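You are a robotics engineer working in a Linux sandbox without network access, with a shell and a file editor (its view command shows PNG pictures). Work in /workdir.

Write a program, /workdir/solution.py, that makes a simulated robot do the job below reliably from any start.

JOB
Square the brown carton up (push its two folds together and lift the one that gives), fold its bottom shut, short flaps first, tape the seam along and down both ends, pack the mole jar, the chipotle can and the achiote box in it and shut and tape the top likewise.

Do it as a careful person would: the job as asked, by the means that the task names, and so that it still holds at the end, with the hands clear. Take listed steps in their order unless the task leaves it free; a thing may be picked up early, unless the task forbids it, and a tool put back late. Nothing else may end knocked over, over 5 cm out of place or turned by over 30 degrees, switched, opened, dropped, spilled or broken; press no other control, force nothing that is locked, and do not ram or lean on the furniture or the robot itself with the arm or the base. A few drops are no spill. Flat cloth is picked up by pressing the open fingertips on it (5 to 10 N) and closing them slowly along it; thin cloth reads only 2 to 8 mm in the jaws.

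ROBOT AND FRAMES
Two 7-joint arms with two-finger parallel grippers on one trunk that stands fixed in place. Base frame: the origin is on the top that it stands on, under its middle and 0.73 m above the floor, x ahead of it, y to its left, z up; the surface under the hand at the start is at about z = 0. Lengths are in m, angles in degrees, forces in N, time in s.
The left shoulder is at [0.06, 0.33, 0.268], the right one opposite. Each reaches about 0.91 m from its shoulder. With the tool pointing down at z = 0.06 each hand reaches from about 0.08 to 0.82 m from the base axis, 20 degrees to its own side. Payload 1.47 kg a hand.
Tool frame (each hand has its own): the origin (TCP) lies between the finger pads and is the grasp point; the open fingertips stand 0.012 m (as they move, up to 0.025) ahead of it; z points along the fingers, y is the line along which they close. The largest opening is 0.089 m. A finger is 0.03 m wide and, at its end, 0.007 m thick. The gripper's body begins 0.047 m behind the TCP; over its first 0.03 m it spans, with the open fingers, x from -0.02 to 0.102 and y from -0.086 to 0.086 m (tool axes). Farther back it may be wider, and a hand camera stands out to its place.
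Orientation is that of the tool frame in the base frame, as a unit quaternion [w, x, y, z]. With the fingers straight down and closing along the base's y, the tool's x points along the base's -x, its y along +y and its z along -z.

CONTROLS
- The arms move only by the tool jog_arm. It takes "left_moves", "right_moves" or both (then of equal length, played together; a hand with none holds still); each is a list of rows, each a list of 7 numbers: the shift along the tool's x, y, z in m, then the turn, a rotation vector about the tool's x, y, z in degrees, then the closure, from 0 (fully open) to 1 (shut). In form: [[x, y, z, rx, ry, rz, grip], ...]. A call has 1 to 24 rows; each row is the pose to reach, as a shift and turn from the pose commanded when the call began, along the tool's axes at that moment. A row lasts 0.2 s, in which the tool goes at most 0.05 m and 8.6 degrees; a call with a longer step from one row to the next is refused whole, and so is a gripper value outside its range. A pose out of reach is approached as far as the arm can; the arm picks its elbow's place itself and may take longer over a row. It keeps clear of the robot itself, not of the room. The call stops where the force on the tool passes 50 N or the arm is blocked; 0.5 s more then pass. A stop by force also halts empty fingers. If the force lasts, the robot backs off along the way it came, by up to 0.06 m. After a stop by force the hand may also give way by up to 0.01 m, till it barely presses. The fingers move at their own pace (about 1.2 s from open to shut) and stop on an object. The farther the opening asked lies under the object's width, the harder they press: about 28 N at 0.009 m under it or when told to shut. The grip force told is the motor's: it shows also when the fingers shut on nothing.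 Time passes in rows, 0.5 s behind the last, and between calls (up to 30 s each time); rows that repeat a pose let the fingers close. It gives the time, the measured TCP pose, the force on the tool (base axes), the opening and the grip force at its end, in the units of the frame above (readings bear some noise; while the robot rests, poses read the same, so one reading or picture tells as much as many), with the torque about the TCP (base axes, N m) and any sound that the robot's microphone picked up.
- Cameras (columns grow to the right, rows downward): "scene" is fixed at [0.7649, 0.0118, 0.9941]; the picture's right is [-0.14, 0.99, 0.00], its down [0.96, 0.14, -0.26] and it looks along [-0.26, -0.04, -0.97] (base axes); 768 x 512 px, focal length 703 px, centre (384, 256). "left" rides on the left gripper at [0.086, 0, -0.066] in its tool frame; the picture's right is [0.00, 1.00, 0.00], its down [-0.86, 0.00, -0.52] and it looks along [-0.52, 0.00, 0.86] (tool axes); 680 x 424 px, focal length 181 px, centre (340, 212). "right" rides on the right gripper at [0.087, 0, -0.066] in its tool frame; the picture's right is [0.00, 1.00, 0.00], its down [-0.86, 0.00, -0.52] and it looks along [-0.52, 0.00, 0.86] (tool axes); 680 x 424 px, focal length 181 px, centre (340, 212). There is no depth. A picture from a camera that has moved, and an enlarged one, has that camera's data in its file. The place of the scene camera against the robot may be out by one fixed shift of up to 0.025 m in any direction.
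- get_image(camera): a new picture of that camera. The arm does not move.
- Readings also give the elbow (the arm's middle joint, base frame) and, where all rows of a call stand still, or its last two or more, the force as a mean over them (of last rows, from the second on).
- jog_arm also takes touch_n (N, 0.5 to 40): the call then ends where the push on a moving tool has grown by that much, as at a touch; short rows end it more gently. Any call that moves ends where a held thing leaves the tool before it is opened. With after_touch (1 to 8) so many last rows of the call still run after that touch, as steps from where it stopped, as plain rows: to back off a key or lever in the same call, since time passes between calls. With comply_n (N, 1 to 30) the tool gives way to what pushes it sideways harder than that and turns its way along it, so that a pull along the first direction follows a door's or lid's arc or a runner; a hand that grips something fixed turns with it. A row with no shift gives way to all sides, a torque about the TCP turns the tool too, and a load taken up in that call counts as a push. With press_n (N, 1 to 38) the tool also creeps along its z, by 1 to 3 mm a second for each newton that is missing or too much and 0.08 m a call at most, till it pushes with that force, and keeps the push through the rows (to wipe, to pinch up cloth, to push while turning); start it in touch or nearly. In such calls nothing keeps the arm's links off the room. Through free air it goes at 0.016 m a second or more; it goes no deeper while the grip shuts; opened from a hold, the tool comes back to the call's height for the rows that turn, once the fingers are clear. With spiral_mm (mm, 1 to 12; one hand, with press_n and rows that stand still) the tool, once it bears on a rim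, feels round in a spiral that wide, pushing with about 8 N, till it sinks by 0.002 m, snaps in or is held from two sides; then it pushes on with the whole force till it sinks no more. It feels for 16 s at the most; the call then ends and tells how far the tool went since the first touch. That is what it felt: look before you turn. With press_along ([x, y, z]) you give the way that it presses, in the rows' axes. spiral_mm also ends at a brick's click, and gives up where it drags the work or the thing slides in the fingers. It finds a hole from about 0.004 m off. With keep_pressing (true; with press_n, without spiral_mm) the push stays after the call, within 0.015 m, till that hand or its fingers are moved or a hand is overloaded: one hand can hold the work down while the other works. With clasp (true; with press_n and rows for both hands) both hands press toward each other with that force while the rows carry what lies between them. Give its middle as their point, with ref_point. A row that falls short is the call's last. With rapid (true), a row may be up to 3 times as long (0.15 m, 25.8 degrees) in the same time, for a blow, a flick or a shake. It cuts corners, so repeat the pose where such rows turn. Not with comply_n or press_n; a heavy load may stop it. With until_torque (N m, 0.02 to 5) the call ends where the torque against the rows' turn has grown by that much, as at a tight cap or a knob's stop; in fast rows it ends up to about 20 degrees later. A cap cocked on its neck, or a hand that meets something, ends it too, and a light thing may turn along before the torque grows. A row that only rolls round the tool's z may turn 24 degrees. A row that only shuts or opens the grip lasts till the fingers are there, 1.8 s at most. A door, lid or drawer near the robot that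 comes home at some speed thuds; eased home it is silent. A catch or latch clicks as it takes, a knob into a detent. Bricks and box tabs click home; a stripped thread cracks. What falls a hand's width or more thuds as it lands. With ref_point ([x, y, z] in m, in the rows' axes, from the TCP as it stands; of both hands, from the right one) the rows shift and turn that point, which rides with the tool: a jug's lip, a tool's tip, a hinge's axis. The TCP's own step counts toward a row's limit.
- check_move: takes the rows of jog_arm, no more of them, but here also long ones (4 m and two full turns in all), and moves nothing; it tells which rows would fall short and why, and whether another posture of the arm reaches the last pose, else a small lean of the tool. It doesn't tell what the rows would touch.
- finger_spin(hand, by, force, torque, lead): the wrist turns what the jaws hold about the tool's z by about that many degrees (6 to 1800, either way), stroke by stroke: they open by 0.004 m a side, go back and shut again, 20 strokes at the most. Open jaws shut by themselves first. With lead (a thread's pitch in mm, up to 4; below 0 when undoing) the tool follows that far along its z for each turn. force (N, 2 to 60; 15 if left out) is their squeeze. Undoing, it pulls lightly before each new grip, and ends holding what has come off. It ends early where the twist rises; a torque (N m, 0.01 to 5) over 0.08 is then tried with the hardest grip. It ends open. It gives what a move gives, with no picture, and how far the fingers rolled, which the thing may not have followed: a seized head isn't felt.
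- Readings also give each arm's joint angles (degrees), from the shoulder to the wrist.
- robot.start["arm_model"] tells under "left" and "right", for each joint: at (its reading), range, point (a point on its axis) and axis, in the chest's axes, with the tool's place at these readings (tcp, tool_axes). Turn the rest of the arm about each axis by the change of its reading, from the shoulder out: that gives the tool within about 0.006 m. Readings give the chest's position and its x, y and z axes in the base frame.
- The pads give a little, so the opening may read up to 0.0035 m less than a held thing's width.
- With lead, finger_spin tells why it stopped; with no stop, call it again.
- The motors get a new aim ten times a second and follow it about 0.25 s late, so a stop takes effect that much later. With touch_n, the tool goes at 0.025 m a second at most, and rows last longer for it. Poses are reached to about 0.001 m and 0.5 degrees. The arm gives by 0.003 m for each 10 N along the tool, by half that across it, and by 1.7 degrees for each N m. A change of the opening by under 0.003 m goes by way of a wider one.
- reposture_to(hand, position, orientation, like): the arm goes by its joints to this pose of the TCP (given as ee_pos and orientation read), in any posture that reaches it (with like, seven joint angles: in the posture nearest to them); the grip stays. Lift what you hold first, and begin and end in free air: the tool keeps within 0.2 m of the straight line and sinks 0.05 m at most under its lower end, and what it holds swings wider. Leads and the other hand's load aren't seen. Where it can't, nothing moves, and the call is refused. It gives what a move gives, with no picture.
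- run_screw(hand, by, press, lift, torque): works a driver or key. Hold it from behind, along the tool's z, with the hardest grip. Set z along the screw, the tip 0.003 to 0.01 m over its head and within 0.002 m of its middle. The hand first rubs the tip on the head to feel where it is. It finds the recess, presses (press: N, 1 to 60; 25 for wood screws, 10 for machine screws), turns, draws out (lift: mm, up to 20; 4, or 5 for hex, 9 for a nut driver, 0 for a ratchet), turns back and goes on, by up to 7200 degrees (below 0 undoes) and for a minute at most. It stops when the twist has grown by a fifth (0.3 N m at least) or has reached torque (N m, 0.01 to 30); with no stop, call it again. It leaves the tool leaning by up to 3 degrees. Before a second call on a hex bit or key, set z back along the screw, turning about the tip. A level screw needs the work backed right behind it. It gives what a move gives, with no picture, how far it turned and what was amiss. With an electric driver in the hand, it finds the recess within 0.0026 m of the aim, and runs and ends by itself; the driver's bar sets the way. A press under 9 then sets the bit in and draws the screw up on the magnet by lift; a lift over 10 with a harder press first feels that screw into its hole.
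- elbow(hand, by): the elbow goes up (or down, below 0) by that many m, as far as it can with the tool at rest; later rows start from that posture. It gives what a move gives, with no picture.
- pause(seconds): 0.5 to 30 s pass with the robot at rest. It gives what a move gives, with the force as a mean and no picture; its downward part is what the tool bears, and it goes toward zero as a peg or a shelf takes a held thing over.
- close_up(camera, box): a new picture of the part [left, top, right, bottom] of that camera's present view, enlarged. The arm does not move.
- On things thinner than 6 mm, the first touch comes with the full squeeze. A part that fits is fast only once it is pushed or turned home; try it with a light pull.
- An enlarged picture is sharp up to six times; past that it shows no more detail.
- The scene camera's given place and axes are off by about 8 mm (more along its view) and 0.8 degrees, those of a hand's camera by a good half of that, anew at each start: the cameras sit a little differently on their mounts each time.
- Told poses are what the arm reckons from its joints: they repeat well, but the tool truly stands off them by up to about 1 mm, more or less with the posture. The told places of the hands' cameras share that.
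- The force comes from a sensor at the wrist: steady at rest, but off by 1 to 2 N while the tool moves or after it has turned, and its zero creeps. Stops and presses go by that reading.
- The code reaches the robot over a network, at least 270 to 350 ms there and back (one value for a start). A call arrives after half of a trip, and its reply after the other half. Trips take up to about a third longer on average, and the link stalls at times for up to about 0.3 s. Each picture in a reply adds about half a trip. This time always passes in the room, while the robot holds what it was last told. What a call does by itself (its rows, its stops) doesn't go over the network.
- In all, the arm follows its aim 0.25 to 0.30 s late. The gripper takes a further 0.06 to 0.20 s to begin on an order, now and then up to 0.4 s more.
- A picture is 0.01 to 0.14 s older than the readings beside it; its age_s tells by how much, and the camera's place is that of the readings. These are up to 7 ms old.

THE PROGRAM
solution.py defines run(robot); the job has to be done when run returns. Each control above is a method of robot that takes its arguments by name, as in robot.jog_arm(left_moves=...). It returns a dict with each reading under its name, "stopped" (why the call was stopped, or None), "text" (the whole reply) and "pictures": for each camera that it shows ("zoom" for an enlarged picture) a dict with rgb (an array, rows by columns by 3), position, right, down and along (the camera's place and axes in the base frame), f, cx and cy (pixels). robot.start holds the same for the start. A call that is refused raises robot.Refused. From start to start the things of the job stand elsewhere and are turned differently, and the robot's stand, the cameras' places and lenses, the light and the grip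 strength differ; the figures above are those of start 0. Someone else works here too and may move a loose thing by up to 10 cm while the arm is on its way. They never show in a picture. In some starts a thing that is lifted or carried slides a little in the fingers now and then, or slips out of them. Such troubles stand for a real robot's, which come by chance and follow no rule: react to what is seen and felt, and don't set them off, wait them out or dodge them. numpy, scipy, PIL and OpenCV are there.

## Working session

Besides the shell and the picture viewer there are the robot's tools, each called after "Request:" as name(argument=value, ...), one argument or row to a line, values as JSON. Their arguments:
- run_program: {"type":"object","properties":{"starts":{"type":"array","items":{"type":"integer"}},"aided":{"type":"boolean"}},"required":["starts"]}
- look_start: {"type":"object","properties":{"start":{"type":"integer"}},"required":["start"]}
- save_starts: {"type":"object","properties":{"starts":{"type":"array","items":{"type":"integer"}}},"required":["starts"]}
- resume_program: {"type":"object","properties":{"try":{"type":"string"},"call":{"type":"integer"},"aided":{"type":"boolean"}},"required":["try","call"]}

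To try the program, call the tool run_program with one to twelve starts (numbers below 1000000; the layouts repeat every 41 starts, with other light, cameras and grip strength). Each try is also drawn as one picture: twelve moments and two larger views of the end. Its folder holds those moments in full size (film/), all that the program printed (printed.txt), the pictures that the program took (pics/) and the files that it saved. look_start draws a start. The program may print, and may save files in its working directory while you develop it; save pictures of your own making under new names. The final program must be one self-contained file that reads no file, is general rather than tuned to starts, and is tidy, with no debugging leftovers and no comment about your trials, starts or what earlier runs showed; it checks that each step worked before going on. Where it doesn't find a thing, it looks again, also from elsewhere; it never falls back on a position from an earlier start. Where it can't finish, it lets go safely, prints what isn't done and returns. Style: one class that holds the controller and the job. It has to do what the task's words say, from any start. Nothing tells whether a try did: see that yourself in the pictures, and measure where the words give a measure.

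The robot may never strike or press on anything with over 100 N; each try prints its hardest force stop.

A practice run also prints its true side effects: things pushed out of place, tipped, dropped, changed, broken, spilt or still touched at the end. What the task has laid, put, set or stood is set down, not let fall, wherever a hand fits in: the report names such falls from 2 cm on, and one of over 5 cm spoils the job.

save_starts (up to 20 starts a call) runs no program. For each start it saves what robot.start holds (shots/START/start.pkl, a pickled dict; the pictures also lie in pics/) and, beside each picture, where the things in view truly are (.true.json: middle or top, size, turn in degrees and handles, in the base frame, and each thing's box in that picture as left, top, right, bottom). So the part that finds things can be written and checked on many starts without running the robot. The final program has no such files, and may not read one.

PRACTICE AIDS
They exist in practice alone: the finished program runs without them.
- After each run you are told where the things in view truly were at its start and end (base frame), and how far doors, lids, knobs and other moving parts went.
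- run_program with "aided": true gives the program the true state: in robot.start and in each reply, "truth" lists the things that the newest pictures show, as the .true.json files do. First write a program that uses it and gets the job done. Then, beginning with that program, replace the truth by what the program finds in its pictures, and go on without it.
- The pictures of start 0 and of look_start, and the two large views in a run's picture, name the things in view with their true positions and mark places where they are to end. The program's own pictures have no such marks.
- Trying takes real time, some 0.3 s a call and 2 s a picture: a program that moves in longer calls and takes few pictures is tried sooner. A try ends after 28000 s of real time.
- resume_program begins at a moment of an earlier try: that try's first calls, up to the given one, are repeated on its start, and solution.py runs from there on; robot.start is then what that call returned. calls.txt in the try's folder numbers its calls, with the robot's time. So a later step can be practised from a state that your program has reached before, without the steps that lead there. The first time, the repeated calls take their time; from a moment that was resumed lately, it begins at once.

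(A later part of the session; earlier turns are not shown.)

```bash
cd /workdir && python3 - <<'E'
import sys; sys.path.insert(0,'dev')
from ed import *
sub('d_find','for pose in places[:130] if headings is TAPING else places[:9] + places[9:60:3]:','for pose in places if headings is TAPING else places[:9] + places[9:60:3]:')
sub('e_job','(0, 0.04, -0.04)) if not last else ():','(0, 0.04, -0.04, 0.08, 0.12)) if not last else ():',
'''            self.carry(partial(course, skew, end), self.form, end)
''','''            if not last and best < 0.3: print("stop", round(best, 2), now, end)  # DEV DRY
            self.carry(partial(course, skew, end), self.form, end)
''')
E
sed -n 55,75p runs/067_start4130/out.txt | cut -c1-150;  sed -n 122,126p runs/067_start4126/out.txt | cut -c1-150; sed -n 150,172p runs/067_start4126/out.txt | cut -c1-150; sed -n 1,12p runs/067_start4126/out.txt | cut -c1-150; grep -n "place" src/d_find.py | tail -2; time python3 dev/dry.py 30,26
```

```text
== 7 turn the carton round call 186 t=358
reach 0.16 left room gap 0.013 ball 6 slack 8 haste 18 [-152.  -51.  167.   60.   48.   55.   38.]
 see carton 0.627 -0.151 120 q0.88 err 1 -1 -1.2
clasp [(32, 0), (10, 0)] 10.4
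  carried 9.2 87.7 Bb=90 Fb=90 Lb=91 Rb=90 F [6.4 6.5 0.2] [-5.5 -7.6 -1.3]
reach -0.18 left room gap -0.004 ball 6 slack 2 haste 20 [-154.  -49.  173.   64.   43.   51.   40.]
Trying to turn the carton round: the left arm has no room to work.
TROUBLE 201 set_for_tape>swivel>carry>approach>reach
reach -0.33 left room gap -0.011 ball 6 slack 8 haste 18 [-146.  -50.  167.   63.   47.   51.   42.]
Trying to turn the carton round: the left arm has no room to work.
TROUBLE 201 set_for_tape>swivel>carry>approach>reach
reach 0.12 left room gap 0.011 ball 6 slack 11 haste 20 [ 98.  50. -67. 100.  21.  38. 164.]
swing left [-153.  -49.  151.   41.   54.   80.   46.] [-150.   -50.6  141.7   41.4   61.9   82.4   44.4] None
 see carton 0.655 -0.126 45 q0.86 err 3 -2 -1.3
clasp [(32, 0), (20, 0)] 12.2
  carried 9.9 87.7 Bb=90 Fb=90 Rb=90 F [8.1 6.  1.3] [-7.2 -6.3  1.8]
 see carton 0.641 -0.116 -44 q0.87 err 0 -1 0.7
clasp [(10, 0), (32, 0)] 14.4
  carried 9.5 87.8 Bb=90 Fb=90 Lb=91 Rb=90 F [-3.3  9.   2.1] [ 3.  -9.8  0. ]
== 8 tape the second half of the bottom seam call 244 t=496
reach -0.07 left room gap 0.108 ball 0 slack 1 haste 14 [ 17.  61.  34.  31.   5.  67. 122.]
== 14 set the carton straight to shut its top call 439 t=843
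reach 0.34 left carton gap 0.022 ball 17 slack 20 haste 7 [  -0.   46.    5.   74. -155.  -74. -101.]
 see carton 0.494 0.013 -94 q0.84 err -2 2 0.3
clasp [(-10, 0), (10, 0)] 11.9
  carried 12.4 88.1 Bb=90 Lb=90 Rb=90 F [-3.4 11.3  4.5] [  2.5 -13.   -2.3]
 see carton 0.452 -0.212 -70 q0.90 err 1 -1 0.0
tape [39 40 46 68 66 66 65 65 66 63]
== 18 turn the carton round call 560 t=1084
 see carton 0.451 -0.211 -70 q0.85 err 0 -0 0.2
clasp [(0, 0), (-22, 0)] 13.3
  carried 9.8 88.1 Bt=90 Ft=90 Lt=91 Rt=91 F [ 7.4  7.1 -0.2] [-8.3 -5.8  3.1]
reach -1.24 left room gap -0.057 ball 9 slack 12 haste 18 [-50. -54.  99. 112.  53.  52. 163.]
Trying to turn the carton round: the left arm has no room to work.
TROUBLE 577 set_for_tape>swivel>carry>approach>reach
reach -0.28 left room gap -0.009 ball 10 slack 1 haste 18 [-54. -40. 110. 114.  35.  42. 174.]
Trying to turn the carton round: the left arm has no room to work.
TROUBLE 577 set_for_tape>swivel>carry>approach>reach
reach -0.38 left room gap -0.014 ball 9 slack 2 haste 17 [-54. -41. 109. 114.  37.  43. 173.]
Trying to turn the carton round: the left arm has no room to work.
TROUBLE 577 set_for_tape>swivel>carry>approach>reach
reach -0.02 left room gap 0.004 ball 10 slack 13 haste 17 [-55. -39. 108. 116.  50.  44. 162.]
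 see carton 0.454 -0.252 -136 q0.87 err 1 -1 -0.0
clasp [(0, 0), (0, 0)] 15.4
  carried 10.5 88.1 Bb=90 Bt=90 Ft=90 Lt=91 Rt=91 F [8.1 7.4 0.4] [-6.  -8.1  0.2]
 see carton 0.502 -0.200 -224 q0.91 err 1 -1 1.0
clasp [(-35, 0), (10, 0)] 13.8
  carried 13.6 88.1 Bt=90 Ft=90 Lt=91 Rt=91 F [-7.1 12.4  4.5] [  4.3 -12.2  -1.6]
== 19 tape the second half of the top seam call 613 t=1212
== 0 find the things call 0 t=0
 see carton 0.614 -0.153 90 q0.93 
 see leaflet 0.328 -0.033 -17 q0.22 
swing left [ 18.  -0.   3. 115.   0.  65.  21.] [  1.7   0.2  19.4 114.8   0.1  65.2  20.9] None
 see carton 0.606 -0.149 91 q0.96 err -1 6 1.2
 see carton 0.609 -0.154 90 q-3.19 err 2 1 0.1
 see leaflet 0.336 -0.045 -20 q0.27 
 see gun 0.690 -0.441 195 q0.82 err 2 -0 0.5
 see box 0.718 0.239 74 q0.89 err 2 7 0.9
 see can 0.627 0.267 65 q0.28 err -0 1 0.0
 see jar 0.539 0.299 54 q0.56 err -0 -1 0.0
 see tray 0.628 0.264 -21 q0.55 
208:        for pose in places if headings is TAPING else places[:9] + places[9:60:3]:
216:        if best < 0.4: print("place", round(best, 2), choice)  # DEV
30: cpu 124 (0.62 -0.06 123) <12> (0.62 -0.06 123) <12>
   [10] place 0.4 [ 0.59 -0.094 -75 ]
   [14] place 0.34 [ 0.691 -0.147 -57 ]; reach 0.12 right leaflet gap 0.011 ball 14 slack 20 haste 11 [-32 70 55 50 -10 68 44] (0.69 -0.15 123)
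   [16] right leaflet gap -0.024 ball 6 slack -30 haste 29 [ -3 82 15 -0 24 119 69]; TROUBLE the right arm would hit something ['fold_long_flaps', 'shift', 'go', 'move', 'guard']; right leaflet gap -0.024 ball 6 slack -30 haste 29 [ -3 82 15 -0 24 119 69]; TROUBLE the right arm would hit something ['fold_long_flaps', 'shift', 'go', 'move', 'guard']; right leaflet gap -0.024 ball 6 slack -30 haste 29 [ -3 82 15 -0 24 119 69]; TROUBLE the right arm would hit something ['fold_long_flaps', 'shift', 'go', 'move', 'guard']
26: cpu 92 (0.47 -0.21 109) <11> (0.47 -0.21 109) <11>
   [14] reach -0.07 left carton gap 0.001 ball 17 slack 49 haste 6 [ 21 7 10 132 60 50 113] (0.46 -0.18 116) <11>
   [18] stop 0.28 [ 0.458 -0.185 -64 ] [ 0.458 -0.225 -135 ]; stop -0.08 [ 0.458 -0.225 -135 ] [ 0.498 -0.185 -225 ]; reach 0.1 left room gap 0.010 ball 10 slack 15 haste 16 [-53 -36 105 120 49 42 160] (0.46 -0.18 116) <11>
real	2m6.915s
user	3m37.114s
sys	0m0.377s
```

```bash
cd /workdir && python3 - <<'E'
import sys; sys.path.insert(0,'dev')
from ed import *
sub('e_job','''            for x, aside in product((goal[0], 0.5, min(goal[0] + 0.04, self.table_end)), (0, 0.04, -0.04, 0.08, 0.12)) if not last else ():
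                stop = self.off_leaflet(vec(x, goal[1] + aside, 90 + 45 * np.sign(lead) - skew))
                if aside and gap_to_blocks(self.rim(stop), 0, self.blocks(("carton", "table", "leaflet"))) < 0.025:
                    continue
                holds = (now, partial(course, skew, stop)), (stop, partial(course, skew - 90 * np.sign(lead), stop + (0, 0, lead)))
''','''            for aside, x in product((0, 0.04, -0.04, 0.08, 0.12), (goal[0], 0.52, goal[0] + 0.04, goal[0] + 0.09)) if not last else ():
                stop = self.off_leaflet(vec(min(x, max(goal[0], self.table_end)), goal[1] + aside, 90 + 45 * np.sign(lead) - skew))
                if best > -np.inf and gap_to_blocks(self.rim(stop), 0, self.blocks(("carton", "table", "leaflet"))) < 0.025:
                    continue
                onward = stop + (0, 0, np.clip(goal[2] - stop[2], -90, 90))
                holds = (now, partial(course, skew, stop)), (stop, partial(course, skew - 90 * np.sign(lead), onward))
''',
'''        return [step(0, 0.03, 0.05), step(0, 0.022)] + [step(a, -0.004 * sin(a)) for a in range(0, 91, 10)]
''','''        steps = [step(0, 0.03, 0.05), step(0, 0.022)] + [step(a, -0.004 * sin(a)) for a in range(0, 91, 10)]
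        return steps + [{"left": self.hold_pose(pose), "right": moved(steps[-1]["right"], 0.06 * UP - 0.03 * along)}]
''',
'''if not self.move(steps[2:], step=0.008, touch_n=18):''','''if not self.move(steps[2:-1], step=0.008, touch_n=18):''',
'''        self.shift("right", 0.04 * UP - 0.03 * along)
''','''        self.go("right", steps[-1]["right"])
''')
E
time python3 dev/dry.py 30,26
```

```text
30: cpu 190 (0.62 -0.06 123) <12> (0.62 -0.06 123) <12>
   [14] place 0.31 [ 0.681 -0.149 -64 ] (0.68 -0.15 116) <12>
   [18] stop 0.15 [ 0.681 -0.149 -64 ] [ 0.691 0.077 -135 ]; stop 0.23 [ 0.691 0.077 -135 ] [ 0.691 0.117 -225 ]; reach 0.19 right room gap 0.015 ball 6 slack 13 haste 18 [ 87 59 -58 96 27 31 162] (0.69 -0.00 116) <12>
26: cpu 95 (0.47 -0.21 109) <11> (0.47 -0.21 109) <11>
   [14] reach -0.07 left carton gap 0.001 ball 17 slack 49 haste 6 [ 18 7 13 132 59 50 113] (0.46 -0.18 116) <11>
   [18] stop 0.28 [ 0.458 -0.185 -64 ] [ 0.498 -0.185 -135 ] (0.46 -0.18 116) <11>
real	3m14.124s
user	4m44.758s
sys	0m0.358s
```

```bash
cd /workdir && python3 - <<'E'
import sys; sys.path.insert(0,'dev')
from ed import *
sub('e_job','''                if best > -np.inf and gap_to_blocks(self.rim(stop), 0, self.blocks(("carton", "table", "leaflet"))) < 0.025:
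''','''                if best > -np.inf and gap_to_blocks(stop[None] * (1, 1, 0), SWEEP, self.blocks(("carton", "table", "leaflet"))) < 0.01:
''',
'''            if not last and best < 0.3: print("stop", round(best, 2), now, end)  # DEV DRY
''','''            if not last and best < 0.3: print("stop", round(best, 2), now, end)  # DEV DRY
            if last and norm(end[:2] - now[:2]) > 0.15:
                last, end = False, self.off_leaflet((now + end) / 2)
''', 'for _ in range(6):\n            now =', 'for _ in range(7):\n            now =')
sub('b_sight','''TUBE = WALL''','''SWEEP = np.hypot(END, FLANK)  # from its middle to its corners
TUBE = WALL''')
E
python3 build.py final && python3 - <<'E'
import random; print(random.SystemRandom().sample(range(1000,1000000),12))
E
time timeout 500 python3 dev/dry.py 26,21,13,15
```

```text
[772990, 422553, 484361, 482950, 868120, 148037, 192090, 760044, 601882, 46481, 14204, 469700]
26: cpu 89 (0.47 -0.21 109) <11> (0.47 -0.21 109) <11>
   [14] reach -0.07 left carton gap 0.001 ball 17 slack 49 haste 6 [ 28 7 4 132 60 51 112] (0.46 -0.18 116) <11>
   [18] stop 0.28 [ 0.458 -0.185 -64 ] [ 0.498 -0.185 -135 ] (0.46 -0.18 116) <11>
21: cpu 42 (0.52 -0.02 95) <10> (0.52 -0.02 95) <13> (0.49 -0.16 102) <10> (0.61 0.06 95) <10>
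13: cpu 47 (0.52 -0.06 95) <12> (0.52 -0.06 95) <12>
   [11] reach 0.1 left carton gap 0.062 ball 17 slack 5 haste 11 [ 15 -9 -2 126 -4 47 -170] (0.47 -0.21 95) <10>
   [18] reach 0.12 left leaflet gap 0.017 ball 14 slack 6 haste 17 [-62 -28 111 123 25 33 169] (0.47 -0.21 95) <10>
15: cpu 29 (0.50 -0.06 95) <14> (0.50 -0.06 95) <14> (0.46 -0.21 95) <10> (0.47 -0.15 102) <10>
real	2m13.214s
user	3m27.782s
sys	0m0.533s
```

```bash
cd /workdir && python3 build.py final && cat > dev/lint.py <<'E'
import ast,re,sys
s=open('/workdir/solution.py').read(); t=ast.parse(s)
words=re.findall(r'\w+',s)
from collections import Counter
C=Counter(words)
for n in ast.walk(t):
    if isinstance(n,(ast.FunctionDef,ast.ClassDef)) and C[n.name]<2: print('unused def',n.name)
    if isinstance(n,ast.FunctionDef):
        st={x.id for x in ast.walk(n) if isinstance(x,ast.Name) and isinstance(x.ctx,ast.Store)}|{a.arg for a in n.args.args}
        ld={x.id for x in ast.walk(n) if isinstance(x,ast.Name) and isinstance(x.ctx,ast.Load)}
        u=st-ld-{'_','self'}
        if u: print('unused in',n.name,u)
for n in t.body:
    if isinstance(n,ast.Assign):
        for x in ast.walk(n.targets[0]):
            if isinstance(x,ast.Name) and C[x.id]<2: print('unused const',x.id)
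    if isinstance(n,(ast.Import,ast.ImportFrom)):
        for a in n.names:
            if C[a.asname or a.name]<2: print('unused import',a.name)
for a in set(re.findall(r'self\.(\w+)',s)):
    if C[a]<2: print('attr',a)
print(len(s.splitlines()),'lines; longest',max(map(len,s.splitlines())), 'prints',len(re.findall(r'print\(',s)), 'open(',s.count('open('), 'DEV',s.count('DEV'),'truth',s.count('truth'))
E
python3 dev/lint.py; sed -n 1,30p solution.py; cp solution.py final_068.py; rm -rf src_068; cp -r src src_068; (nohup python3 dev/dry.py all > /tmp/dry_all.txt 2>&1 &)
```

```text
unused in carry {'option'}
1751 lines; longest 149 prints 3 open( 0 DEV 0 truth 0
import re
from functools import partial
from itertools import product
from types import SimpleNamespace

import cv2
import numpy as np
from scipy import ndimage, optimize
from scipy.spatial.transform import Rotation

HANDS = ("left", "right")
OTHER = {"left": "right", "right": "left"}
SIDE = {"left": 1, "right": -1}
X, Y, UP = np.eye(3)


class Trouble(Exception):
    """A step has not worked."""


# ---------------------------------------------------------------- geometry

def vec(*values):
    return np.array(values, float)


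def norm(v):
    return np.linalg.norm(v, axis=-1)
```

```bash
cd /workdir && python3 - <<'E'
import sys; sys.path.insert(0,'dev')
from ed import *
sub('e_job','''        steps, option = self.approach("carton", way, options)
        self.come_down(steps[1])''','''        steps = self.approach("carton", way, options)[0]
        self.come_down(steps[1])''','print("clasp", option, round','print("clasp", round')
E
head -5 src/a_geom.py; head -5 final_058.py; python3 build.py final; python3 dev/lint.py; cp solution.py final_068.py; rm -rf src_068; cp -r src src_068
```

```text
import re
from functools import partial
from itertools import product
from types import SimpleNamespace

import re
from functools import partial
from itertools import product
from types import SimpleNamespace

1751 lines; longest 149 prints 3 open( 0 DEV 0 truth 0
```

Request:
run_program(
  starts=[772990,422553,484361,482950,868120,148037,192090,760044,601882,46481,14204,469700],
)

```text
start 772990: the program ran to its end; ended at 52 s after 25 calls; force stops 0; side effects: none; picture: runs/068_start772990/film.png
truly, at the start (base frame, m): mole jar middle [0.292, 0.611, 0.038], turned -29.0 degrees; brown carton inside top [0.543, 0.254, 0.089], turned 156.0 degrees; chipotle can middle [0.232, 0.537, 0.027], turned -47.0 degrees; achiote box middle [0.171, 0.464, 0.019], turned -35.0 degrees; dial middle [-0.141, 0.651, 0.218], turned to 0.0 degrees (shut 0.0, open 355.0); kitchen timer middle [-0.141, 0.651, 0.187], turned 125.0 degrees; carton leaflet middle [0.195, 0.039, 0.133], turned 137.0 degrees; brown carton front top flap middle [0.487, 0.128, 0.002], turned to 0.0 degrees (shut 90.0, open 0.0); brown carton back top flap middle [0.332, 0.198, 0.012], turned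 to 0.0 degrees (shut 90.0, open 0.0); brown carton left top flap middle [0.52, 0.117, 0.009], turned to 0.0 degrees (shut 90.0, open 0.0); brown carton right top flap middle [0.301, 0.216, 0.005], turned to -0.0 degrees (shut 90.0, open 0.0); brown carton back wall middle [0.37, 0.283, 0.012], turned to 178.0 degrees (shut 90.0, open 0.0); brown carton left wall middle [0.557, 0.199, 0.009], turned to 2.0 degrees (shut 90.0, open 0.0); brown carton right wall middle [0.338, 0.298, 0.005], turned to 2.0 degrees (shut 90.0, open 0.0); red tape gun middle [0.701, 0.025, 0.029], turned -130.0 degrees; brown carton left bottom flap middle [0.594, 0.281, 0.009], turned to 0.0 degrees (shut 90.0, open 0.0)
truly, at the end (base frame, m): mole jar middle [0.292, 0.611, 0.038], turned -29.0 degrees; brown carton inside top [0.543, 0.254, 0.089], turned 156.0 degrees; chipotle can middle [0.232, 0.537, 0.027], turned -47.0 degrees; achiote box middle [0.171, 0.464, 0.019], turned -35.0 degrees; brown carton left wall middle [0.557, 0.199, 0.009], turned to 2.0 degrees (shut 90.0, open 0.0); brown carton left bottom flap middle [0.594, 0.281, 0.009], turned to 0.0 degrees (shut 90.0, open 0.0); brown carton front bottom flap middle [0.564, 0.299, 0.002], turned to 0.0 degrees (shut 90.0, open 0.0); brown carton back wall middle [0.37, 0.283, 0.012], turned to 178.0 degrees (shut 90.0, open 0.0); brown carton back bottom flap middle [0.409, 0.369, 0.012], turned to 0.0 degrees (shut 90.0, open 0.0); brown carton left top flap middle [0.52, 0.117, 0.009], turned to 0.0 degrees (shut 90.0, open 0.0); brown carton front top flap middle [0.487, 0.128, 0.002], turned to 0.0 degrees (shut 90.0, open 0.0); brown carton back top flap middle [0.332, 0.198, 0.012], turned to 0.0 degrees (shut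 90.0, open 0.0); brown carton right top flap middle [0.301, 0.216, 0.005], turned to -0.0 degrees (shut 90.0, open 0.0)
truly, parts that move: dial turns from 0 (shut) to 355 (open) degrees: 0 at the start, 0 to 0 on the way, 0 at the end; brown carton front top flap turns from 90 (shut) to 0 (open) degrees: 0 at the start, 0 to 0 on the way, 0 at the end; brown carton back top flap turns from 90 (shut) to 0 (open) degrees: 0 at the start, 0 to 0 on the way, 0 at the end; brown carton left top flap turns from 90 (shut) to 0 (open) degrees: 0 at the start, 0 to 0 on the way, 0 at the end; brown carton right top flap turns from 90 (shut) to 0 (open) degrees: -0 at the start, -0 to -0 on the way, -0 at the end; brown carton back wall turns from 90 (shut) to 0 (open) degrees: 178 at the start, 178 to 178 on the way, 178 at the end; brown carton left wall turns from 90 (shut) to 0 (open) degrees: 2 at the start, 2 to 2 on the way, 2 at the end; brown carton right wall turns from 90 (shut) to 0 (open) degrees: 2 at the start, 2 to 2 on the way, 2 at the end
Trying to square the carton: the right arm has no room to work.
Trying to square the carton: the right arm has no room to work.
Trying to square the carton: the right arm has no room to work.
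Trying to square the carton: the right arm has no room to work.
Trying to square the carton: the right arm has no room to work.
Not done: square the carton; stand it bottom up; set the carton straight to shut its bottom; fold the short bottom flaps; fold the long bottom flaps; tape the first half of the bottom seam; turn the carton round; tape the second half of the bottom seam; lay it on its side; stand it upright; pack the mole jar; pack the chipotle can; pack the achiote box; set the carton straight to shut its top; fold the short top flaps; fold the long top flaps; tape the first half of the top seam; turn the carton round; tape the second half of the top seam; take the hands away.

start 422553: the program ran to its end; ended at 1246 s after 657 calls; force stops 0; side effects: none; picture: runs/068_start422553/film.png
truly, at the start (base frame, m): brown carton middle [0.576, -0.214, 0.002], turned 101.0 degrees; mole jar middle [0.688, 0.274, 0.038], turned -79.0 degrees; brown carton inside top [0.619, -0.206, 0.089], turned 101.0 degrees; chipotle can middle [0.593, 0.272, 0.027], turned -97.0 degrees; achiote box middle [0.498, 0.271, 0.019], turned -85.0 degrees; carton leaflet middle [0.287, -0.138, 0.133], turned 90.0 degrees; brown carton front top flap middle [0.483, -0.232, 0.002], turned to 0.0 degrees (shut 90.0, open 0.0); brown carton left top flap middle [0.494, -0.266, 0.009], turned to 0.0 degrees (shut 90.0, open 0.0); brown carton back top flap middle [0.452, -0.065, 0.012], turned to 0.0 degrees (shut 90.0, open 0.0); aluminum tray middle [0.593, 0.272, 0.007], turned -89.0 degrees; brown carton right top flap middle [0.45, -0.029, 0.005], turned to -0.0 degrees (shut 90.0, open 0.0); brown carton left wall middle [0.582, -0.249,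 0.009], turned to 2.0 degrees (shut 90.0, open 0.0); brown carton back wall middle [0.544, -0.047, 0.012], turned to 178.0 degrees (shut 90.0, open 0.0); brown carton right wall middle [0.538, -0.013, 0.005], turned to 2.0 degrees (shut 90.0, open 0.0); dial middle [0.46, 0.56, 0.218], turned to 0.0 degrees (shut 0.0, open 355.0); kitchen timer middle [0.46, 0.56, 0.187], turned 80.0 degrees
truly, at the end (base frame, m): brown carton middle [0.531, -0.027, 0.052], turned 106.0 degrees; brown carton right top flap middle [0.593, 0.076, 0.098], turned to 91.0 degrees (shut 90.0, open 0.0); brown carton right wall middle [0.579, 0.117, 0.052], turned to 87.8 degrees (shut 90.0, open 0.0); brown carton front top flap middle [0.572, -0.015, 0.103], turned to 90.2 degrees (shut 90.0, open 0.0); brown carton back top flap middle [0.654, 0.015, 0.103], turned to 90.0 degrees (shut 90.0, open 0.0); brown carton left top flap middle [0.634, -0.076, 0.099], turned to 89.9 degrees (shut 90.0, open 0.0); brown carton back wall middle [0.696, 0.027, 0.052], turned to 92.2 degrees (shut 90.0, open 0.0); aluminum tray middle [0.593, 0.272, 0.007], turned -89.0 degrees; red tape gun middle [0.622, -0.494, 0.029], turned 161.0 degrees; brown carton left wall middle [0.648, -0.117, 0.052], turned to 87.8 degrees (shut 90.0, open 0.0); carton leaflet middle [0.287, -0.138, 0.133], turned 90.0 degrees; kitchen timer middle [0.46, 0.56, 0.187], turned 80.0 degrees
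truly, parts that move: brown carton front top flap turns from 90 (shut) to 0 (open) degrees: 0 at the start, -0.5 to 90.2 on the way, 90.2 at the end; brown carton left top flap turns from 90 (shut) to 0 (open) degrees: 0 at the start, 0 to 147.7 on the way, 89.9 at the end; brown carton back top flap turns from 90 (shut) to 0 (open) degrees: 0 at the start, -1.1 to 90.3 on the way, 90 at the end; brown carton right top flap turns from 90 (shut) to 0 (open) degrees: -0 at the start, -0 to 149.7 on the way, 91 at the end; brown carton left wall turns from 90 (shut) to 0 (open) degrees: 2 at the start, 2 to 135.1 on the way, 87.8 at the end; brown carton back wall turns from 90 (shut) to 0 (open) degrees: 178 at the start, 45 to 178 on the way, 92.2 at the end; brown carton right wall turns from 90 (shut) to 0 (open) degrees: 2 at the start, 2 to 135.1 on the way, 87.8 at the end; dial turns from 0 (shut) to 355 (open) degrees: 0 at the start, 0 to 0 on the way, 0 at the end
The carton is packed, and taped shut at the bottom and the top.

start 484361: the program ran to its end; ended at 1154 s after 588 calls; force stops 0; side effects: none; picture: runs/068_start484361/film.png
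truly, at the start (base frame, m): mole jar middle [0.545, 0.305, 0.038], turned -69.0 degrees; brown carton inside top [0.606, -0.166, 0.089], turned 91.0 degrees; chipotle can middle [0.451, 0.287, 0.027], turned -87.0 degrees; achiote box middle [0.358, 0.269, 0.019], turned -75.0 degrees; brown carton left top flap middle [0.472, -0.204, 0.009], turned to 0.0 degrees (shut 90.0, open 0.0); carton leaflet middle [0.243, -0.103, 0.133], turned 86.0 degrees; brown carton front top flap middle [0.468, -0.169, 0.002], turned to 0.0 degrees (shut 90.0, open 0.0); brown carton left wall middle [0.562, -0.202, 0.009], turned to 2.0 degrees (shut 90.0, open 0.0); aluminum tray middle [0.451, 0.287, 0.007], turned -79.0 degrees; brown carton back top flap middle [0.465, 0.001, 0.012], turned to 0.0 degrees (shut 90.0, open 0.0); brown carton left bottom flap middle [0.652, -0.201, 0.009], turned to 0.0 degrees (shut 90.0, open 0.0); brown carton back wall middle [0.558, 0.003, 0.012], turned to 178.0 degrees (shut 90.0, open 0.0); brown carton front bottom flap middle [0.656, -0.165, 0.002], turned to 0.0 degrees (shut 90.0, open 0.0); red tape gun middle [0.508, -0.499, 0.029], turned 172.0 degrees; kitchen timer middle [0.36, 0.56, 0.187], turned 80.0 degrees; brown carton back bottom flap middle [0.652, 0.005, 0.012], turned to 0.0 degrees (shut 90.0, open 0.0)
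truly, at the end (base frame, m): brown carton middle [0.372, -0.219, 0.052], turned 94.0 degrees; brown carton left top flap middle [0.462, -0.289, 0.099], turned to 90.7 degrees (shut 90.0, open 0.0); brown carton back top flap middle [0.502, -0.205, 0.103], turned to 90.0 degrees (shut 90.0, open 0.0); brown carton front top flap middle [0.415, -0.216, 0.103], turned to 90.1 degrees (shut 90.0, open 0.0); brown carton left wall middle [0.467, -0.332, 0.052], turned to 88.0 degrees (shut 90.0, open 0.0); brown carton right top flap middle [0.454, -0.132, 0.098], turned to 91.3 degrees (shut 90.0, open 0.0); brown carton back wall middle [0.545, -0.202, 0.052], turned to 92.0 degrees (shut 90.0, open 0.0); aluminum tray middle [0.451, 0.287, 0.007], turned -79.0 degrees; red tape gun middle [0.508, -0.512, 0.029], turned 174.0 degrees; brown carton right wall middle [0.45, -0.089, 0.052], turned to 88.0 degrees (shut 90.0, open 0.0); carton leaflet middle [0.243, -0.103, 0.133], turned 86.0 degrees
truly, parts that move: brown carton left top flap turns from 90 (shut) to 0 (open) degrees: 0 at the start, 0 to 149.2 on the way, 90.7 at the end; brown carton front top flap turns from 90 (shut) to 0 (open) degrees: 0 at the start, -0.2 to 90.1 on the way, 90.1 at the end; brown carton left wall turns from 90 (shut) to 0 (open) degrees: 2 at the start, 2 to 135.1 on the way, 88 at the end; brown carton back top flap turns from 90 (shut) to 0 (open) degrees: 0 at the start, -1.7 to 90.3 on the way, 90 at the end; brown carton left bottom flap turns from 90 (shut) to 0 (open) degrees: 0 at the start, 0 to 149.6 on the way, 89.7 at the end; brown carton back wall turns from 90 (shut) to 0 (open) degrees: 178 at the start, 45 to 178 on the way, 92 at the end; brown carton front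 bottom flap turns from 90 (shut) to 0 (open) degrees: 0 at the start, 0 to 90.2 on the way, 90 at the end; brown carton back bottom flap turns from 90 (shut) to 0 (open) degrees: 0 at the start, 0 to 90.3 on the way, 90 at the end
The carton is packed, and taped shut at the bottom and the top.

start 482950: the program ran to its end; ended at 1264 s after 650 calls; force stops 0; side effects: none; picture: runs/068_start482950/film.png
truly, at the start (base frame, m): brown carton middle [0.603, -0.197, 0.002], turned 78.0 degrees; mole jar middle [0.726, 0.155, 0.038], turned -163.0 degrees; brown carton inside top [0.647, -0.206, 0.089], turned 78.0 degrees; chipotle can middle [0.714, 0.25, 0.027], turned 179.0 degrees; achiote box middle [0.703, 0.344, 0.019], turned -169.0 degrees; dial middle [0.46, 0.56, 0.218], turned to 0.0 degrees (shut 0.0, open 355.0); kitchen timer middle [0.46, 0.56, 0.187], turned 80.0 degrees; white plate middle [0.435, 0.8, 0.18], turned 90.0 degrees; carton leaflet middle [0.298, -0.157, 0.133], turned 71.0 degrees; brown carton left top flap middle [0.508, -0.213, 0.009], turned to 0.0 degrees (shut 90.0, open 0.0); brown carton front top flap middle [0.511, -0.177, 0.002], turned to 0.0 degrees (shut 90.0, open 0.0); brown carton left wall middle [0.596, -0.231, 0.009], turned to 2.0 degrees (shut 90.0, open 0.0); left drawer middle [0.63, 0.745, 0.024], slid to 0.0 (shut 0.0, open 0.38); brown carton back top flap middle [0.546, -0.011, 0.012], turned to 0.0 degrees (shut 90.0, open 0.0); brown carton right top flap middle [0.557, 0.022, 0.005], turned to -0.0 degrees (shut 90.0, open 0.0); brown carton back wall middle [0.638, -0.031, 0.012], turned to 178.0 degrees (shut 90.0, open 0.0)
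truly, at the end (base frame, m): brown carton middle [0.494, -0.195, 0.052], turned 109.0 degrees; brown carton left top flap middle [0.599, -0.238, 0.098], turned to 91.2 degrees (shut 90.0, open 0.0); brown carton front top flap middle [0.535, -0.18, 0.103], turned to 89.9 degrees (shut 90.0, open 0.0); brown carton left wall middle [0.615, -0.278, 0.052], turned to 87.8 degrees (shut 90.0, open 0.0); brown carton back top flap middle [0.615, -0.145, 0.103], turned to 90.1 degrees (shut 90.0, open 0.0); brown carton right top flap middle [0.55, -0.088, 0.098], turned to 91.0 degrees (shut 90.0, open 0.0); red tape gun middle [0.64, -0.468, 0.029], turned -175.0 degrees; brown carton right wall middle [0.534, -0.048, 0.052], turned to 87.8 degrees (shut 90.0, open 0.0); brown carton back wall middle [0.656, -0.131, 0.052], turned to 92.2 degrees (shut 90.0, open 0.0); carton leaflet middle [0.298, -0.157, 0.133], turned 71.0 degrees; aluminum tray middle [0.714, 0.25, 0.007], turned -173.0 degrees
truly, parts that move: dial turns from 0 (shut) to 355 (open) degrees: 0 at the start, 0 to 0 on the way, 0 at the end; brown carton left top flap turns from 90 (shut) to 0 (open) degrees: 0 at the start, 0 to 149.5 on the way, 91.2 at the end; brown carton front top flap turns from 90 (shut) to 0 (open) degrees: 0 at the start, -0.2 to 89.9 on the way, 89.9 at the end; brown carton left wall turns from 90 (shut) to 0 (open) degrees: 2 at the start, 2 to 135 on the way, 87.8 at the end; left drawer slides from 0 (shut) to 380 (open) mm: 0 at the start, 0 to 0 on the way, 0 at the end; brown carton back top flap turns from 90 (shut) to 0 (open) degrees: 0 at the start, -0.7 to 90.3 on the way, 90.1 at the end; brown carton right top flap turns from 90 (shut) to 0 (open) degrees: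 -0 at the start, -0 to 149.6 on the way, 91 at the end; brown carton back wall turns from 90 (shut) to 0 (open) degrees: 178 at the start, 45 to 178 on the way, 92.2 at the end
The carton is packed, and taped shut at the bottom and the top.

start 868120: the program ran to its end; ended at 1139 s after 603 calls; force stops 0; side effects: none; picture: runs/068_start868120/film.png
truly, at the start (base frame, m): brown carton middle [0.53, -0.16, 0.002], turned 90.0 degrees; mole jar middle [0.476, 0.28, 0.038], turned -104.0 degrees; brown carton inside top [0.575, -0.16, 0.089], turned 90.0 degrees; chipotle can middle [0.389, 0.319, 0.027], turned -122.0 degrees; achiote box middle [0.302, 0.358, 0.019], turned -110.0 degrees; carton leaflet middle [0.22, -0.075, 0.133], turned 90.0 degrees; brown carton back top flap middle [0.436, 0.01, 0.012], turned to 0.0 degrees (shut 90.0, open 0.0); aluminum tray middle [0.389, 0.319, 0.007], turned -114.0 degrees; brown carton front top flap middle [0.436, -0.16, 0.002], turned to 0.0 degrees (shut 90.0, open 0.0); brown carton left top flap middle [0.44, -0.195, 0.009], turned to 0.0 degrees (shut 90.0, open 0.0); brown carton back wall middle [0.53, 0.01, 0.012], turned to 178.0 degrees (shut 90.0, open 0.0); brown carton left wall middle [0.53, -0.195, 0.009], turned to 2.0 degrees (shut 90.0, open 0.0); brown carton back bottom flap middle [0.624, 0.01, 0.012], turned to 0.0 degrees (shut 90.0, open 0.0); brown carton left bottom flap middle [0.62, -0.195, 0.009], turned to 0.0 degrees (shut 90.0, open 0.0); brown carton front bottom flap middle [0.624, -0.16, 0.002], turned to 0.0 degrees (shut 90.0, open 0.0); red tape gun middle [0.511, -0.415, 0.029], turned -180.0 degrees
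truly, at the end (base frame, m): brown carton middle [0.455, -0.012, 0.052], turned 95.0 degrees; brown carton right top flap middle [0.536, 0.077, 0.098], turned to 91.7 degrees (shut 90.0, open 0.0); brown carton right wall middle [0.531, 0.12, 0.052], turned to 88.1 degrees (shut 90.0, open 0.0); brown carton front top flap middle [0.498, -0.008, 0.103], turned to 90.2 degrees (shut 90.0, open 0.0); brown carton back top flap middle [0.585, 0.005, 0.103], turned to 90.0 degrees (shut 90.0, open 0.0); red tape gun middle [0.511, -0.424, 0.029], turned -179.0 degrees; brown carton left top flap middle [0.547, -0.08, 0.099], turned to 90.0 degrees (shut 90.0, open 0.0); brown carton back wall middle [0.628, 0.008, 0.052], turned to 91.9 degrees (shut 90.0, open 0.0); brown carton left wall middle [0.552, -0.123, 0.052], turned to 88.1 degrees (shut 90.0, open 0.0); aluminum tray middle [0.389, 0.319, 0.007], turned -114.0 degrees; carton leaflet middle [0.22, -0.075, 0.133], turned 90.0 degrees
truly, parts that move: brown carton back top flap turns from 90 (shut) to 0 (open) degrees: 0 at the start, -1.8 to 90.3 on the way, 90 at the end; brown carton front top flap turns from 90 (shut) to 0 (open) degrees: 0 at the start, 0 to 90.2 on the way, 90.2 at the end; brown carton left top flap turns from 90 (shut) to 0 (open) degrees: 0 at the start, 0 to 147.8 on the way, 90 at the end; brown carton back wall turns from 90 (shut) to 0 (open) degrees: 178 at the start, 45 to 178 on the way, 91.9 at the end; brown carton left wall turns from 90 (shut) to 0 (open) degrees: 2 at the start, 2 to 135.1 on the way, 88.1 at the end; brown carton back bottom flap turns from 90 (shut) to 0 (open) degrees: 0 at the start, 0 to 90.3 on the way, 90 at the end; brown carton left bottom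 flap turns from 90 (shut) to 0 (open) degrees: 0 at the start, 0 to 148.6 on the way, 89.7 at the end; brown carton front bottom flap turns from 90 (shut) to 0 (open) degrees: 0 at the start, 0 to 90.3 on the way, 90 at the end
The carton is packed, and taped shut at the bottom and the top.

start 148037: the program ran to its end; ended at 1170 s after 617 calls; force stops 0; side effects: none; picture: runs/068_start148037/film.png
truly, at the start (base frame, m): mole jar middle [0.476, 0.28, 0.038], turned -104.0 degrees; brown carton inside top [0.575, -0.16, 0.089], turned 90.0 degrees; chipotle can middle [0.389, 0.319, 0.027], turned -122.0 degrees; achiote box middle [0.302, 0.358, 0.019], turned -110.0 degrees; carton leaflet middle [0.22, -0.075, 0.133], turned 90.0 degrees; aluminum tray middle [0.389, 0.319, 0.007], turned -114.0 degrees; brown carton back top flap middle [0.436, 0.01, 0.012], turned to 0.0 degrees (shut 90.0, open 0.0); brown carton back wall middle [0.53, 0.01, 0.012], turned to 178.0 degrees (shut 90.0, open 0.0); brown carton left top flap middle [0.44, -0.195, 0.009], turned to 0.0 degrees (shut 90.0, open 0.0); brown carton front top flap middle [0.436, -0.16, 0.002], turned to 0.0 degrees (shut 90.0, open 0.0); brown carton left wall middle [0.53, -0.195, 0.009], turned to 2.0 degrees (shut 90.0, open 0.0); brown carton back bottom flap middle [0.624, 0.01, 0.012], turned to 0.0 degrees (shut 90.0, open 0.0); brown carton left bottom flap middle [0.62, -0.195, 0.009], turned to 0.0 degrees (shut 90.0, open 0.0); brown carton front bottom flap middle [0.624, -0.16, 0.002], turned to 0.0 degrees (shut 90.0, open 0.0); red tape gun middle [0.511, -0.415, 0.029], turned -180.0 degrees; dial middle [0.36, 0.61, 0.218], turned to 0.0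 degrees (shut 0.0, open 355.0)
truly, at the end (base frame, m): brown carton middle [0.455, -0.014, 0.052], turned 97.0 degrees; brown carton right top flap middle [0.533, 0.078, 0.098], turned to 92.0 degrees (shut 90.0, open 0.0); brown carton right wall middle [0.526, 0.121, 0.052], turned to 88.0 degrees (shut 90.0, open 0.0); brown carton front top flap middle [0.498, -0.008, 0.103], turned to 90.2 degrees (shut 90.0, open 0.0); brown carton back top flap middle [0.584, 0.008, 0.103], turned to 90.0 degrees (shut 90.0, open 0.0); red tape gun middle [0.512, -0.43, 0.029], turned -179.0 degrees; brown carton left top flap middle [0.549, -0.078, 0.099], turned to 90.5 degrees (shut 90.0, open 0.0); brown carton back wall middle [0.627, 0.014, 0.052], turned to 92.0 degrees (shut 90.0, open 0.0); brown carton left wall middle [0.556, -0.121, 0.052], turned to 88.0 degrees (shut 90.0, open 0.0); aluminum tray middle [0.389, 0.319, 0.007], turned -114.0 degrees; carton leaflet middle [0.22, -0.075, 0.133], turned 90.0 degrees
truly, parts that move: brown carton back top flap turns from 90 (shut) to 0 (open) degrees: 0 at the start, -1.9 to 90.3 on the way, 90 at the end; brown carton back wall turns from 90 (shut) to 0 (open) degrees: 178 at the start, 45 to 178 on the way, 92 at the end; brown carton left top flap turns from 90 (shut) to 0 (open) degrees: 0 at the start, 0 to 149 on the way, 90.5 at the end; brown carton front top flap turns from 90 (shut) to 0 (open) degrees: 0 at the start, 0 to 90.2 on the way, 90.2 at the end; brown carton left wall turns from 90 (shut) to 0 (open) degrees: 2 at the start, 2 to 135.1 on the way, 88 at the end; brown carton back bottom flap turns from 90 (shut) to 0 (open) degrees: 0 at the start, 0 to 90.3 on the way, 90 at the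 end; brown carton left bottom flap turns from 90 (shut) to 0 (open) degrees: 0 at the start, 0 to 151 on the way, 89.7 at the end; brown carton front bottom flap turns from 90 (shut) to 0 (open) degrees: 0 at the start, 0 to 90.3 on the way, 90 at the end
The carton is packed, and taped shut at the bottom and the top.

start 192090: the program ran to its end; ended at 1426 s after 750 calls; force stops 0; side effects: none; picture: runs/068_start192090/film.png
truly, at the start (base frame, m): mole jar middle [0.44, 0.268, 0.038], turned 99.0 degrees; brown carton inside top [0.602, -0.104, 0.089], turned 93.0 degrees; chipotle can middle [0.535, 0.266, 0.027], turned 81.0 degrees; achiote box middle [0.63, 0.263, 0.019], turned 93.0 degrees; carton leaflet middle [0.237, -0.04, 0.133], turned 83.0 degrees; brown carton left top flap middle [0.47, -0.147, 0.009], turned to 0.0 degrees (shut 90.0, open 0.0); brown carton front top flap middle [0.464, -0.112, 0.002], turned to -0.0 degrees (shut 90.0, open 0.0); brown carton back top flap middle [0.454, 0.057, 0.012], turned to 0.0 degrees (shut 90.0, open 0.0); brown carton left wall middle [0.56, -0.142, 0.009], turned to 2.0 degrees (shut 90.0, open 0.0); brown carton back wall middle [0.548, 0.063, 0.012], turned to 178.0 degrees (shut 90.0, open 0.0); aluminum tray middle [0.535, 0.266, 0.007], turned 89.0 degrees; brown carton left bottom flap middle [0.65, -0.137, 0.009], turned to 0.0 degrees (shut 90.0, open 0.0); red tape gun middle [0.584, -0.405, 0.029], turned 158.0 degrees; brown carton front bottom flap middle [0.651, -0.101, 0.002], turned to -0.0 degrees (shut 90.0, open 0.0); brown carton back bottom flap middle [0.641, 0.068, 0.012], turned to 0.0 degrees (shut 90.0, open 0.0)
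truly, at the end (base frame, m): brown carton middle [0.485, 0.017, 0.052], turned 94.0 degrees; brown carton right top flap middle [0.566, 0.104, 0.102], turned to 91.8 degrees (shut 90.0, open 0.0); brown carton front top flap middle [0.526, 0.02, 0.105], turned to 89.5 degrees (shut 90.0, open 0.0); brown carton back top flap middle [0.613, 0.031, 0.109], turned to 90.3 degrees (shut 90.0, open 0.0); brown carton right wall middle [0.564, 0.147, 0.056], turned to 88.1 degrees (shut 90.0, open 0.0); red tape gun middle [0.59, -0.408, 0.029], turned 161.0 degrees; brown carton left top flap middle [0.573, -0.054, 0.101], turned to 92.5 degrees (shut 90.0, open 0.0); brown carton back wall middle [0.658, 0.033, 0.06], turned to 91.9 degrees (shut 90.0, open 0.0); aluminum tray middle [0.535, 0.266, 0.007], turned 89.0 degrees; brown carton left wall middle [0.579, -0.096, 0.056], turned to 88.1 degrees (shut 90.0, open 0.0); brown carton back bottom flap middle [0.617, 0.031, 0.006], turned to 87.3 degrees (shut 90.0, open 0.0); carton leaflet middle [0.239, -0.041, 0.133], turned 83.0 degrees
truly, parts that move: brown carton left top flap turns from 90 (shut) to 0 (open) degrees: 0 at the start, 0 to 151.8 on the way, 92.5 at the end; brown carton front top flap turns from 90 (shut) to 0 (open) degrees: -0 at the start, -1.2 to 90.3 on the way, 89.5 at the end; brown carton back top flap turns from 90 (shut) to 0 (open) degrees: 0 at the start, -1.5 to 90.4 on the way, 90.3 at the end; brown carton left wall turns from 90 (shut) to 0 (open) degrees: 2 at the start, 2 to 135.1 on the way, 88.1 at the end; brown carton back wall turns from 90 (shut) to 0 (open) degrees: 178 at the start, 45 to 178 on the way, 91.9 at the end; brown carton left bottom flap turns from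 90 (shut) to 0 (open) degrees: 0 at the start, 0 to 148.1 on the way, 89.6 at the end; brown carton front bottom flap turns from 90 (shut) to 0 (open) degrees: -0 at the start, -0 to 89.1 on the way, 87.1 at the end; brown carton back bottom flap turns from 90 (shut) to 0 (open) degrees: 0 at the start, 0 to 90.3 on the way, 87.3 at the end
Trying to tape the first half of the bottom seam: the tape gun has slipped from the fingers.
Trying to tape the first half of the bottom seam: the tape gun has slipped from the fingers.
Trying to pack the achiote box: the achiote box has slipped from the fingers.
Trying to pack the achiote box: the achiote box does not go in.
The carton is packed, and taped shut at the bottom and the top.

start 760044: the program ran to its end; ended at 1179 s after 639 calls; force stops 0; side effects: none; picture: runs/068_start760044/film.png
truly, at the start (base frame, m): mole jar middle [0.476, 0.28, 0.038], turned -104.0 degrees; brown carton inside top [0.575, -0.16, 0.089], turned 90.0 degrees; chipotle can middle [0.389, 0.319, 0.027], turned -122.0 degrees; achiote box middle [0.302, 0.358, 0.019], turned -110.0 degrees; brown carton back top flap middle [0.436, 0.01, 0.012], turned to 0.0 degrees (shut 90.0, open 0.0); aluminum tray middle [0.389, 0.319, 0.007], turned -114.0 degrees; brown carton back wall middle [0.53, 0.01, 0.012], turned to 178.0 degrees (shut 90.0, open 0.0); carton leaflet middle [0.22, -0.075, 0.133], turned 90.0 degrees; brown carton back bottom flap middle [0.624, 0.01, 0.012], turned to 0.0 degrees (shut 90.0, open 0.0); brown carton left top flap middle [0.44, -0.195, 0.009], turned to 0.0 degrees (shut 90.0, open 0.0); brown carton front top flap middle [0.436, -0.16, 0.002], turned to 0.0 degrees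 (shut 90.0, open 0.0); brown carton left wall middle [0.53, -0.195, 0.009], turned to 2.0 degrees (shut 90.0, open 0.0); brown carton left bottom flap middle [0.62, -0.195, 0.009], turned to 0.0 degrees (shut 90.0, open 0.0); brown carton front bottom flap middle [0.624, -0.16, 0.002], turned to 0.0 degrees (shut 90.0, open 0.0)
truly, at the end (base frame, m): brown carton middle [0.455, -0.009, 0.052], turned 94.0 degrees; brown carton right top flap middle [0.536, 0.078, 0.099], turned to 90.8 degrees (shut 90.0, open 0.0); brown carton front top flap middle [0.498, -0.006, 0.103], turned to 90.3 degrees (shut 90.0, open 0.0); brown carton right wall middle [0.532, 0.121, 0.052], turned to 88.4 degrees (shut 90.0, open 0.0); brown carton back top flap middle [0.585, 0.005, 0.103], turned to 90.1 degrees (shut 90.0, open 0.0); red tape gun middle [0.513, -0.428, 0.029], turned -177.0 degrees; brown carton left top flap middle [0.546, -0.079, 0.099], turned to 90.5 degrees (shut 90.0, open 0.0); brown carton back wall middle [0.628, 0.008, 0.052], turned to 91.6 degrees (shut 90.0, open 0.0); brown carton left wall middle [0.551, -0.122, 0.052], turned to 88.4 degrees (shut 90.0, open 0.0); aluminum tray middle [0.389, 0.319, 0.007], turned -114.0 degrees; carton leaflet middle [0.22, -0.075, 0.133], turned 90.0 degrees
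truly, parts that move: brown carton back top flap turns from 90 (shut) to 0 (open) degrees: 0 at the start, -1 to 90.3 on the way, 90.1 at the end; brown carton back wall turns from 90 (shut) to 0 (open) degrees: 178 at the start, 45 to 178 on the way, 91.6 at the end; brown carton back bottom flap turns from 90 (shut) to 0 (open) degrees: 0 at the start, 0 to 90.3 on the way, 90 at the end; brown carton left top flap turns from 90 (shut) to 0 (open) degrees: 0 at the start, 0 to 149 on the way, 90.5 at the end; brown carton front top flap turns from 90 (shut) to 0 (open) degrees: 0 at the start, -0.4 to 90.3 on the way, 90.3 at the end; brown carton left wall turns from 90 (shut) to 0 (open) degrees: 2 at the start, 2 to 135.1 on the way, 88.4 at the end; brown carton left bottom flap turns from 90 (shut) to 0 (open) degrees: 0 at the start, 0 to 148.9 on the way, 89.7 at the end; brown carton front bottom flap turns from 90 (shut) to 0 (open) degrees: 0 at the start, 0 to 90 on the way, 90 at the end
Trying to tape the second half of the top seam: the tape gun has slipped from the fingers.
The carton is packed, and taped shut at the bottom and the top.

start 601882: the program ran to its end; ended at 1294 s after 692 calls; force stops 0; side effects: none; picture: runs/068_start601882/film.png
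truly, at the start (base frame, m): mole jar middle [0.406, 0.332, 0.038], turned 85.0 degrees; brown carton inside top [0.585, -0.178, 0.089], turned 93.0 degrees; chipotle can middle [0.498, 0.308, 0.027], turned 67.0 degrees; achiote box middle [0.589, 0.283, 0.019], turned 79.0 degrees; brown carton left top flap middle [0.453, -0.219, 0.009], turned to 0.0 degrees (shut 90.0, open 0.0); carton leaflet middle [0.239, -0.087, 0.133], turned 85.0 degrees; brown carton front top flap middle [0.447, -0.184, 0.002], turned to 0.0 degrees (shut 90.0, open 0.0); aluminum tray middle [0.498, 0.308, 0.007], turned 75.0 degrees; brown carton back top flap middle [0.439, -0.015, 0.012], turned to 0.0 degrees (shut 90.0, open 0.0); brown carton left wall middle [0.543, -0.215, 0.009], turned to 2.0 degrees (shut 90.0, open 0.0); brown carton back wall middle [0.533, -0.01, 0.012], turned to 178.0 degrees (shut 90.0, open 0.0); brown carton back bottom flap middle [0.626, -0.005, 0.012], turned to 0.0 degrees (shut 90.0, open 0.0); brown carton left bottom flap middle [0.632, -0.21, 0.009], turned to 0.0 degrees (shut 90.0, open 0.0); red tape gun middle [0.554, -0.447, 0.029], turned -180.0 degrees; brown carton front bottom flap middle [0.635, -0.175, 0.002], turned to 0.0 degrees (shut 90.0, open 0.0)
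truly, at the end (base frame, m): brown carton middle [0.393, -0.108, 0.052], turned 100.0 degrees; brown carton left top flap middle [0.489, -0.168, 0.099], turned to 90.0 degrees (shut 90.0, open 0.0); brown carton right top flap middle [0.466, -0.013, 0.098], turned to 91.8 degrees (shut 90.0, open 0.0); brown carton left wall middle [0.498, -0.211, 0.052], turned to 87.9 degrees (shut 90.0, open 0.0); brown carton right wall middle [0.458, 0.03, 0.052], turned to 87.9 degrees (shut 90.0, open 0.0); brown carton front top flap middle [0.435, -0.101, 0.103], turned to 90.3 degrees (shut 90.0, open 0.0); brown carton back top flap middle [0.52, -0.08, 0.103], turned to 90.0 degrees (shut 90.0, open 0.0); red tape gun middle [0.553, -0.45, 0.029], turned -178.0 degrees; aluminum tray middle [0.498, 0.308, 0.007], turned 75.0 degrees; brown carton back wall middle [0.563, -0.073, 0.052], turned to 92.1 degrees (shut 90.0, open 0.0); carton leaflet middle [0.239, -0.087, 0.133], turned 85.0 degrees
truly, parts that move: brown carton left top flap turns from 90 (shut) to 0 (open) degrees: 0 at the start, 0 to 148.1 on the way, 90 at the end; brown carton front top flap turns from 90 (shut) to 0 (open) degrees: 0 at the start, -0.4 to 90.3 on the way, 90.3 at the end; brown carton back top flap turns from 90 (shut) to 0 (open) degrees: 0 at the start, -1.8 to 90.3 on the way, 90 at the end; brown carton left wall turns from 90 (shut) to 0 (open) degrees: 2 at the start, 2 to 135.1 on the way, 87.9 at the end; brown carton back wall turns from 90 (shut) to 0 (open) degrees: 178 at the start, 45 to 178 on the way, 92.1 at the end; brown carton back bottom flap turns from 90 (shut) to 0 (open) degrees: 0 at the start, 0 to 90.3 on the way, 90 at the end; brown carton left bottom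 flap turns from 90 (shut) to 0 (open) degrees: 0 at the start, 0 to 149.4 on the way, 89.7 at the end; brown carton front bottom flap turns from 90 (shut) to 0 (open) degrees: 0 at the start, 0 to 90.1 on the way, 90 at the end
Trying to tape the second half of the top seam: the right arm would hit something.
The carton is packed, and taped shut at the bottom and the top.

start 46481: the program ran to its end; ended at 1198 s after 638 calls; force stops 0; side effects: none; picture: runs/068_start46481/film.png
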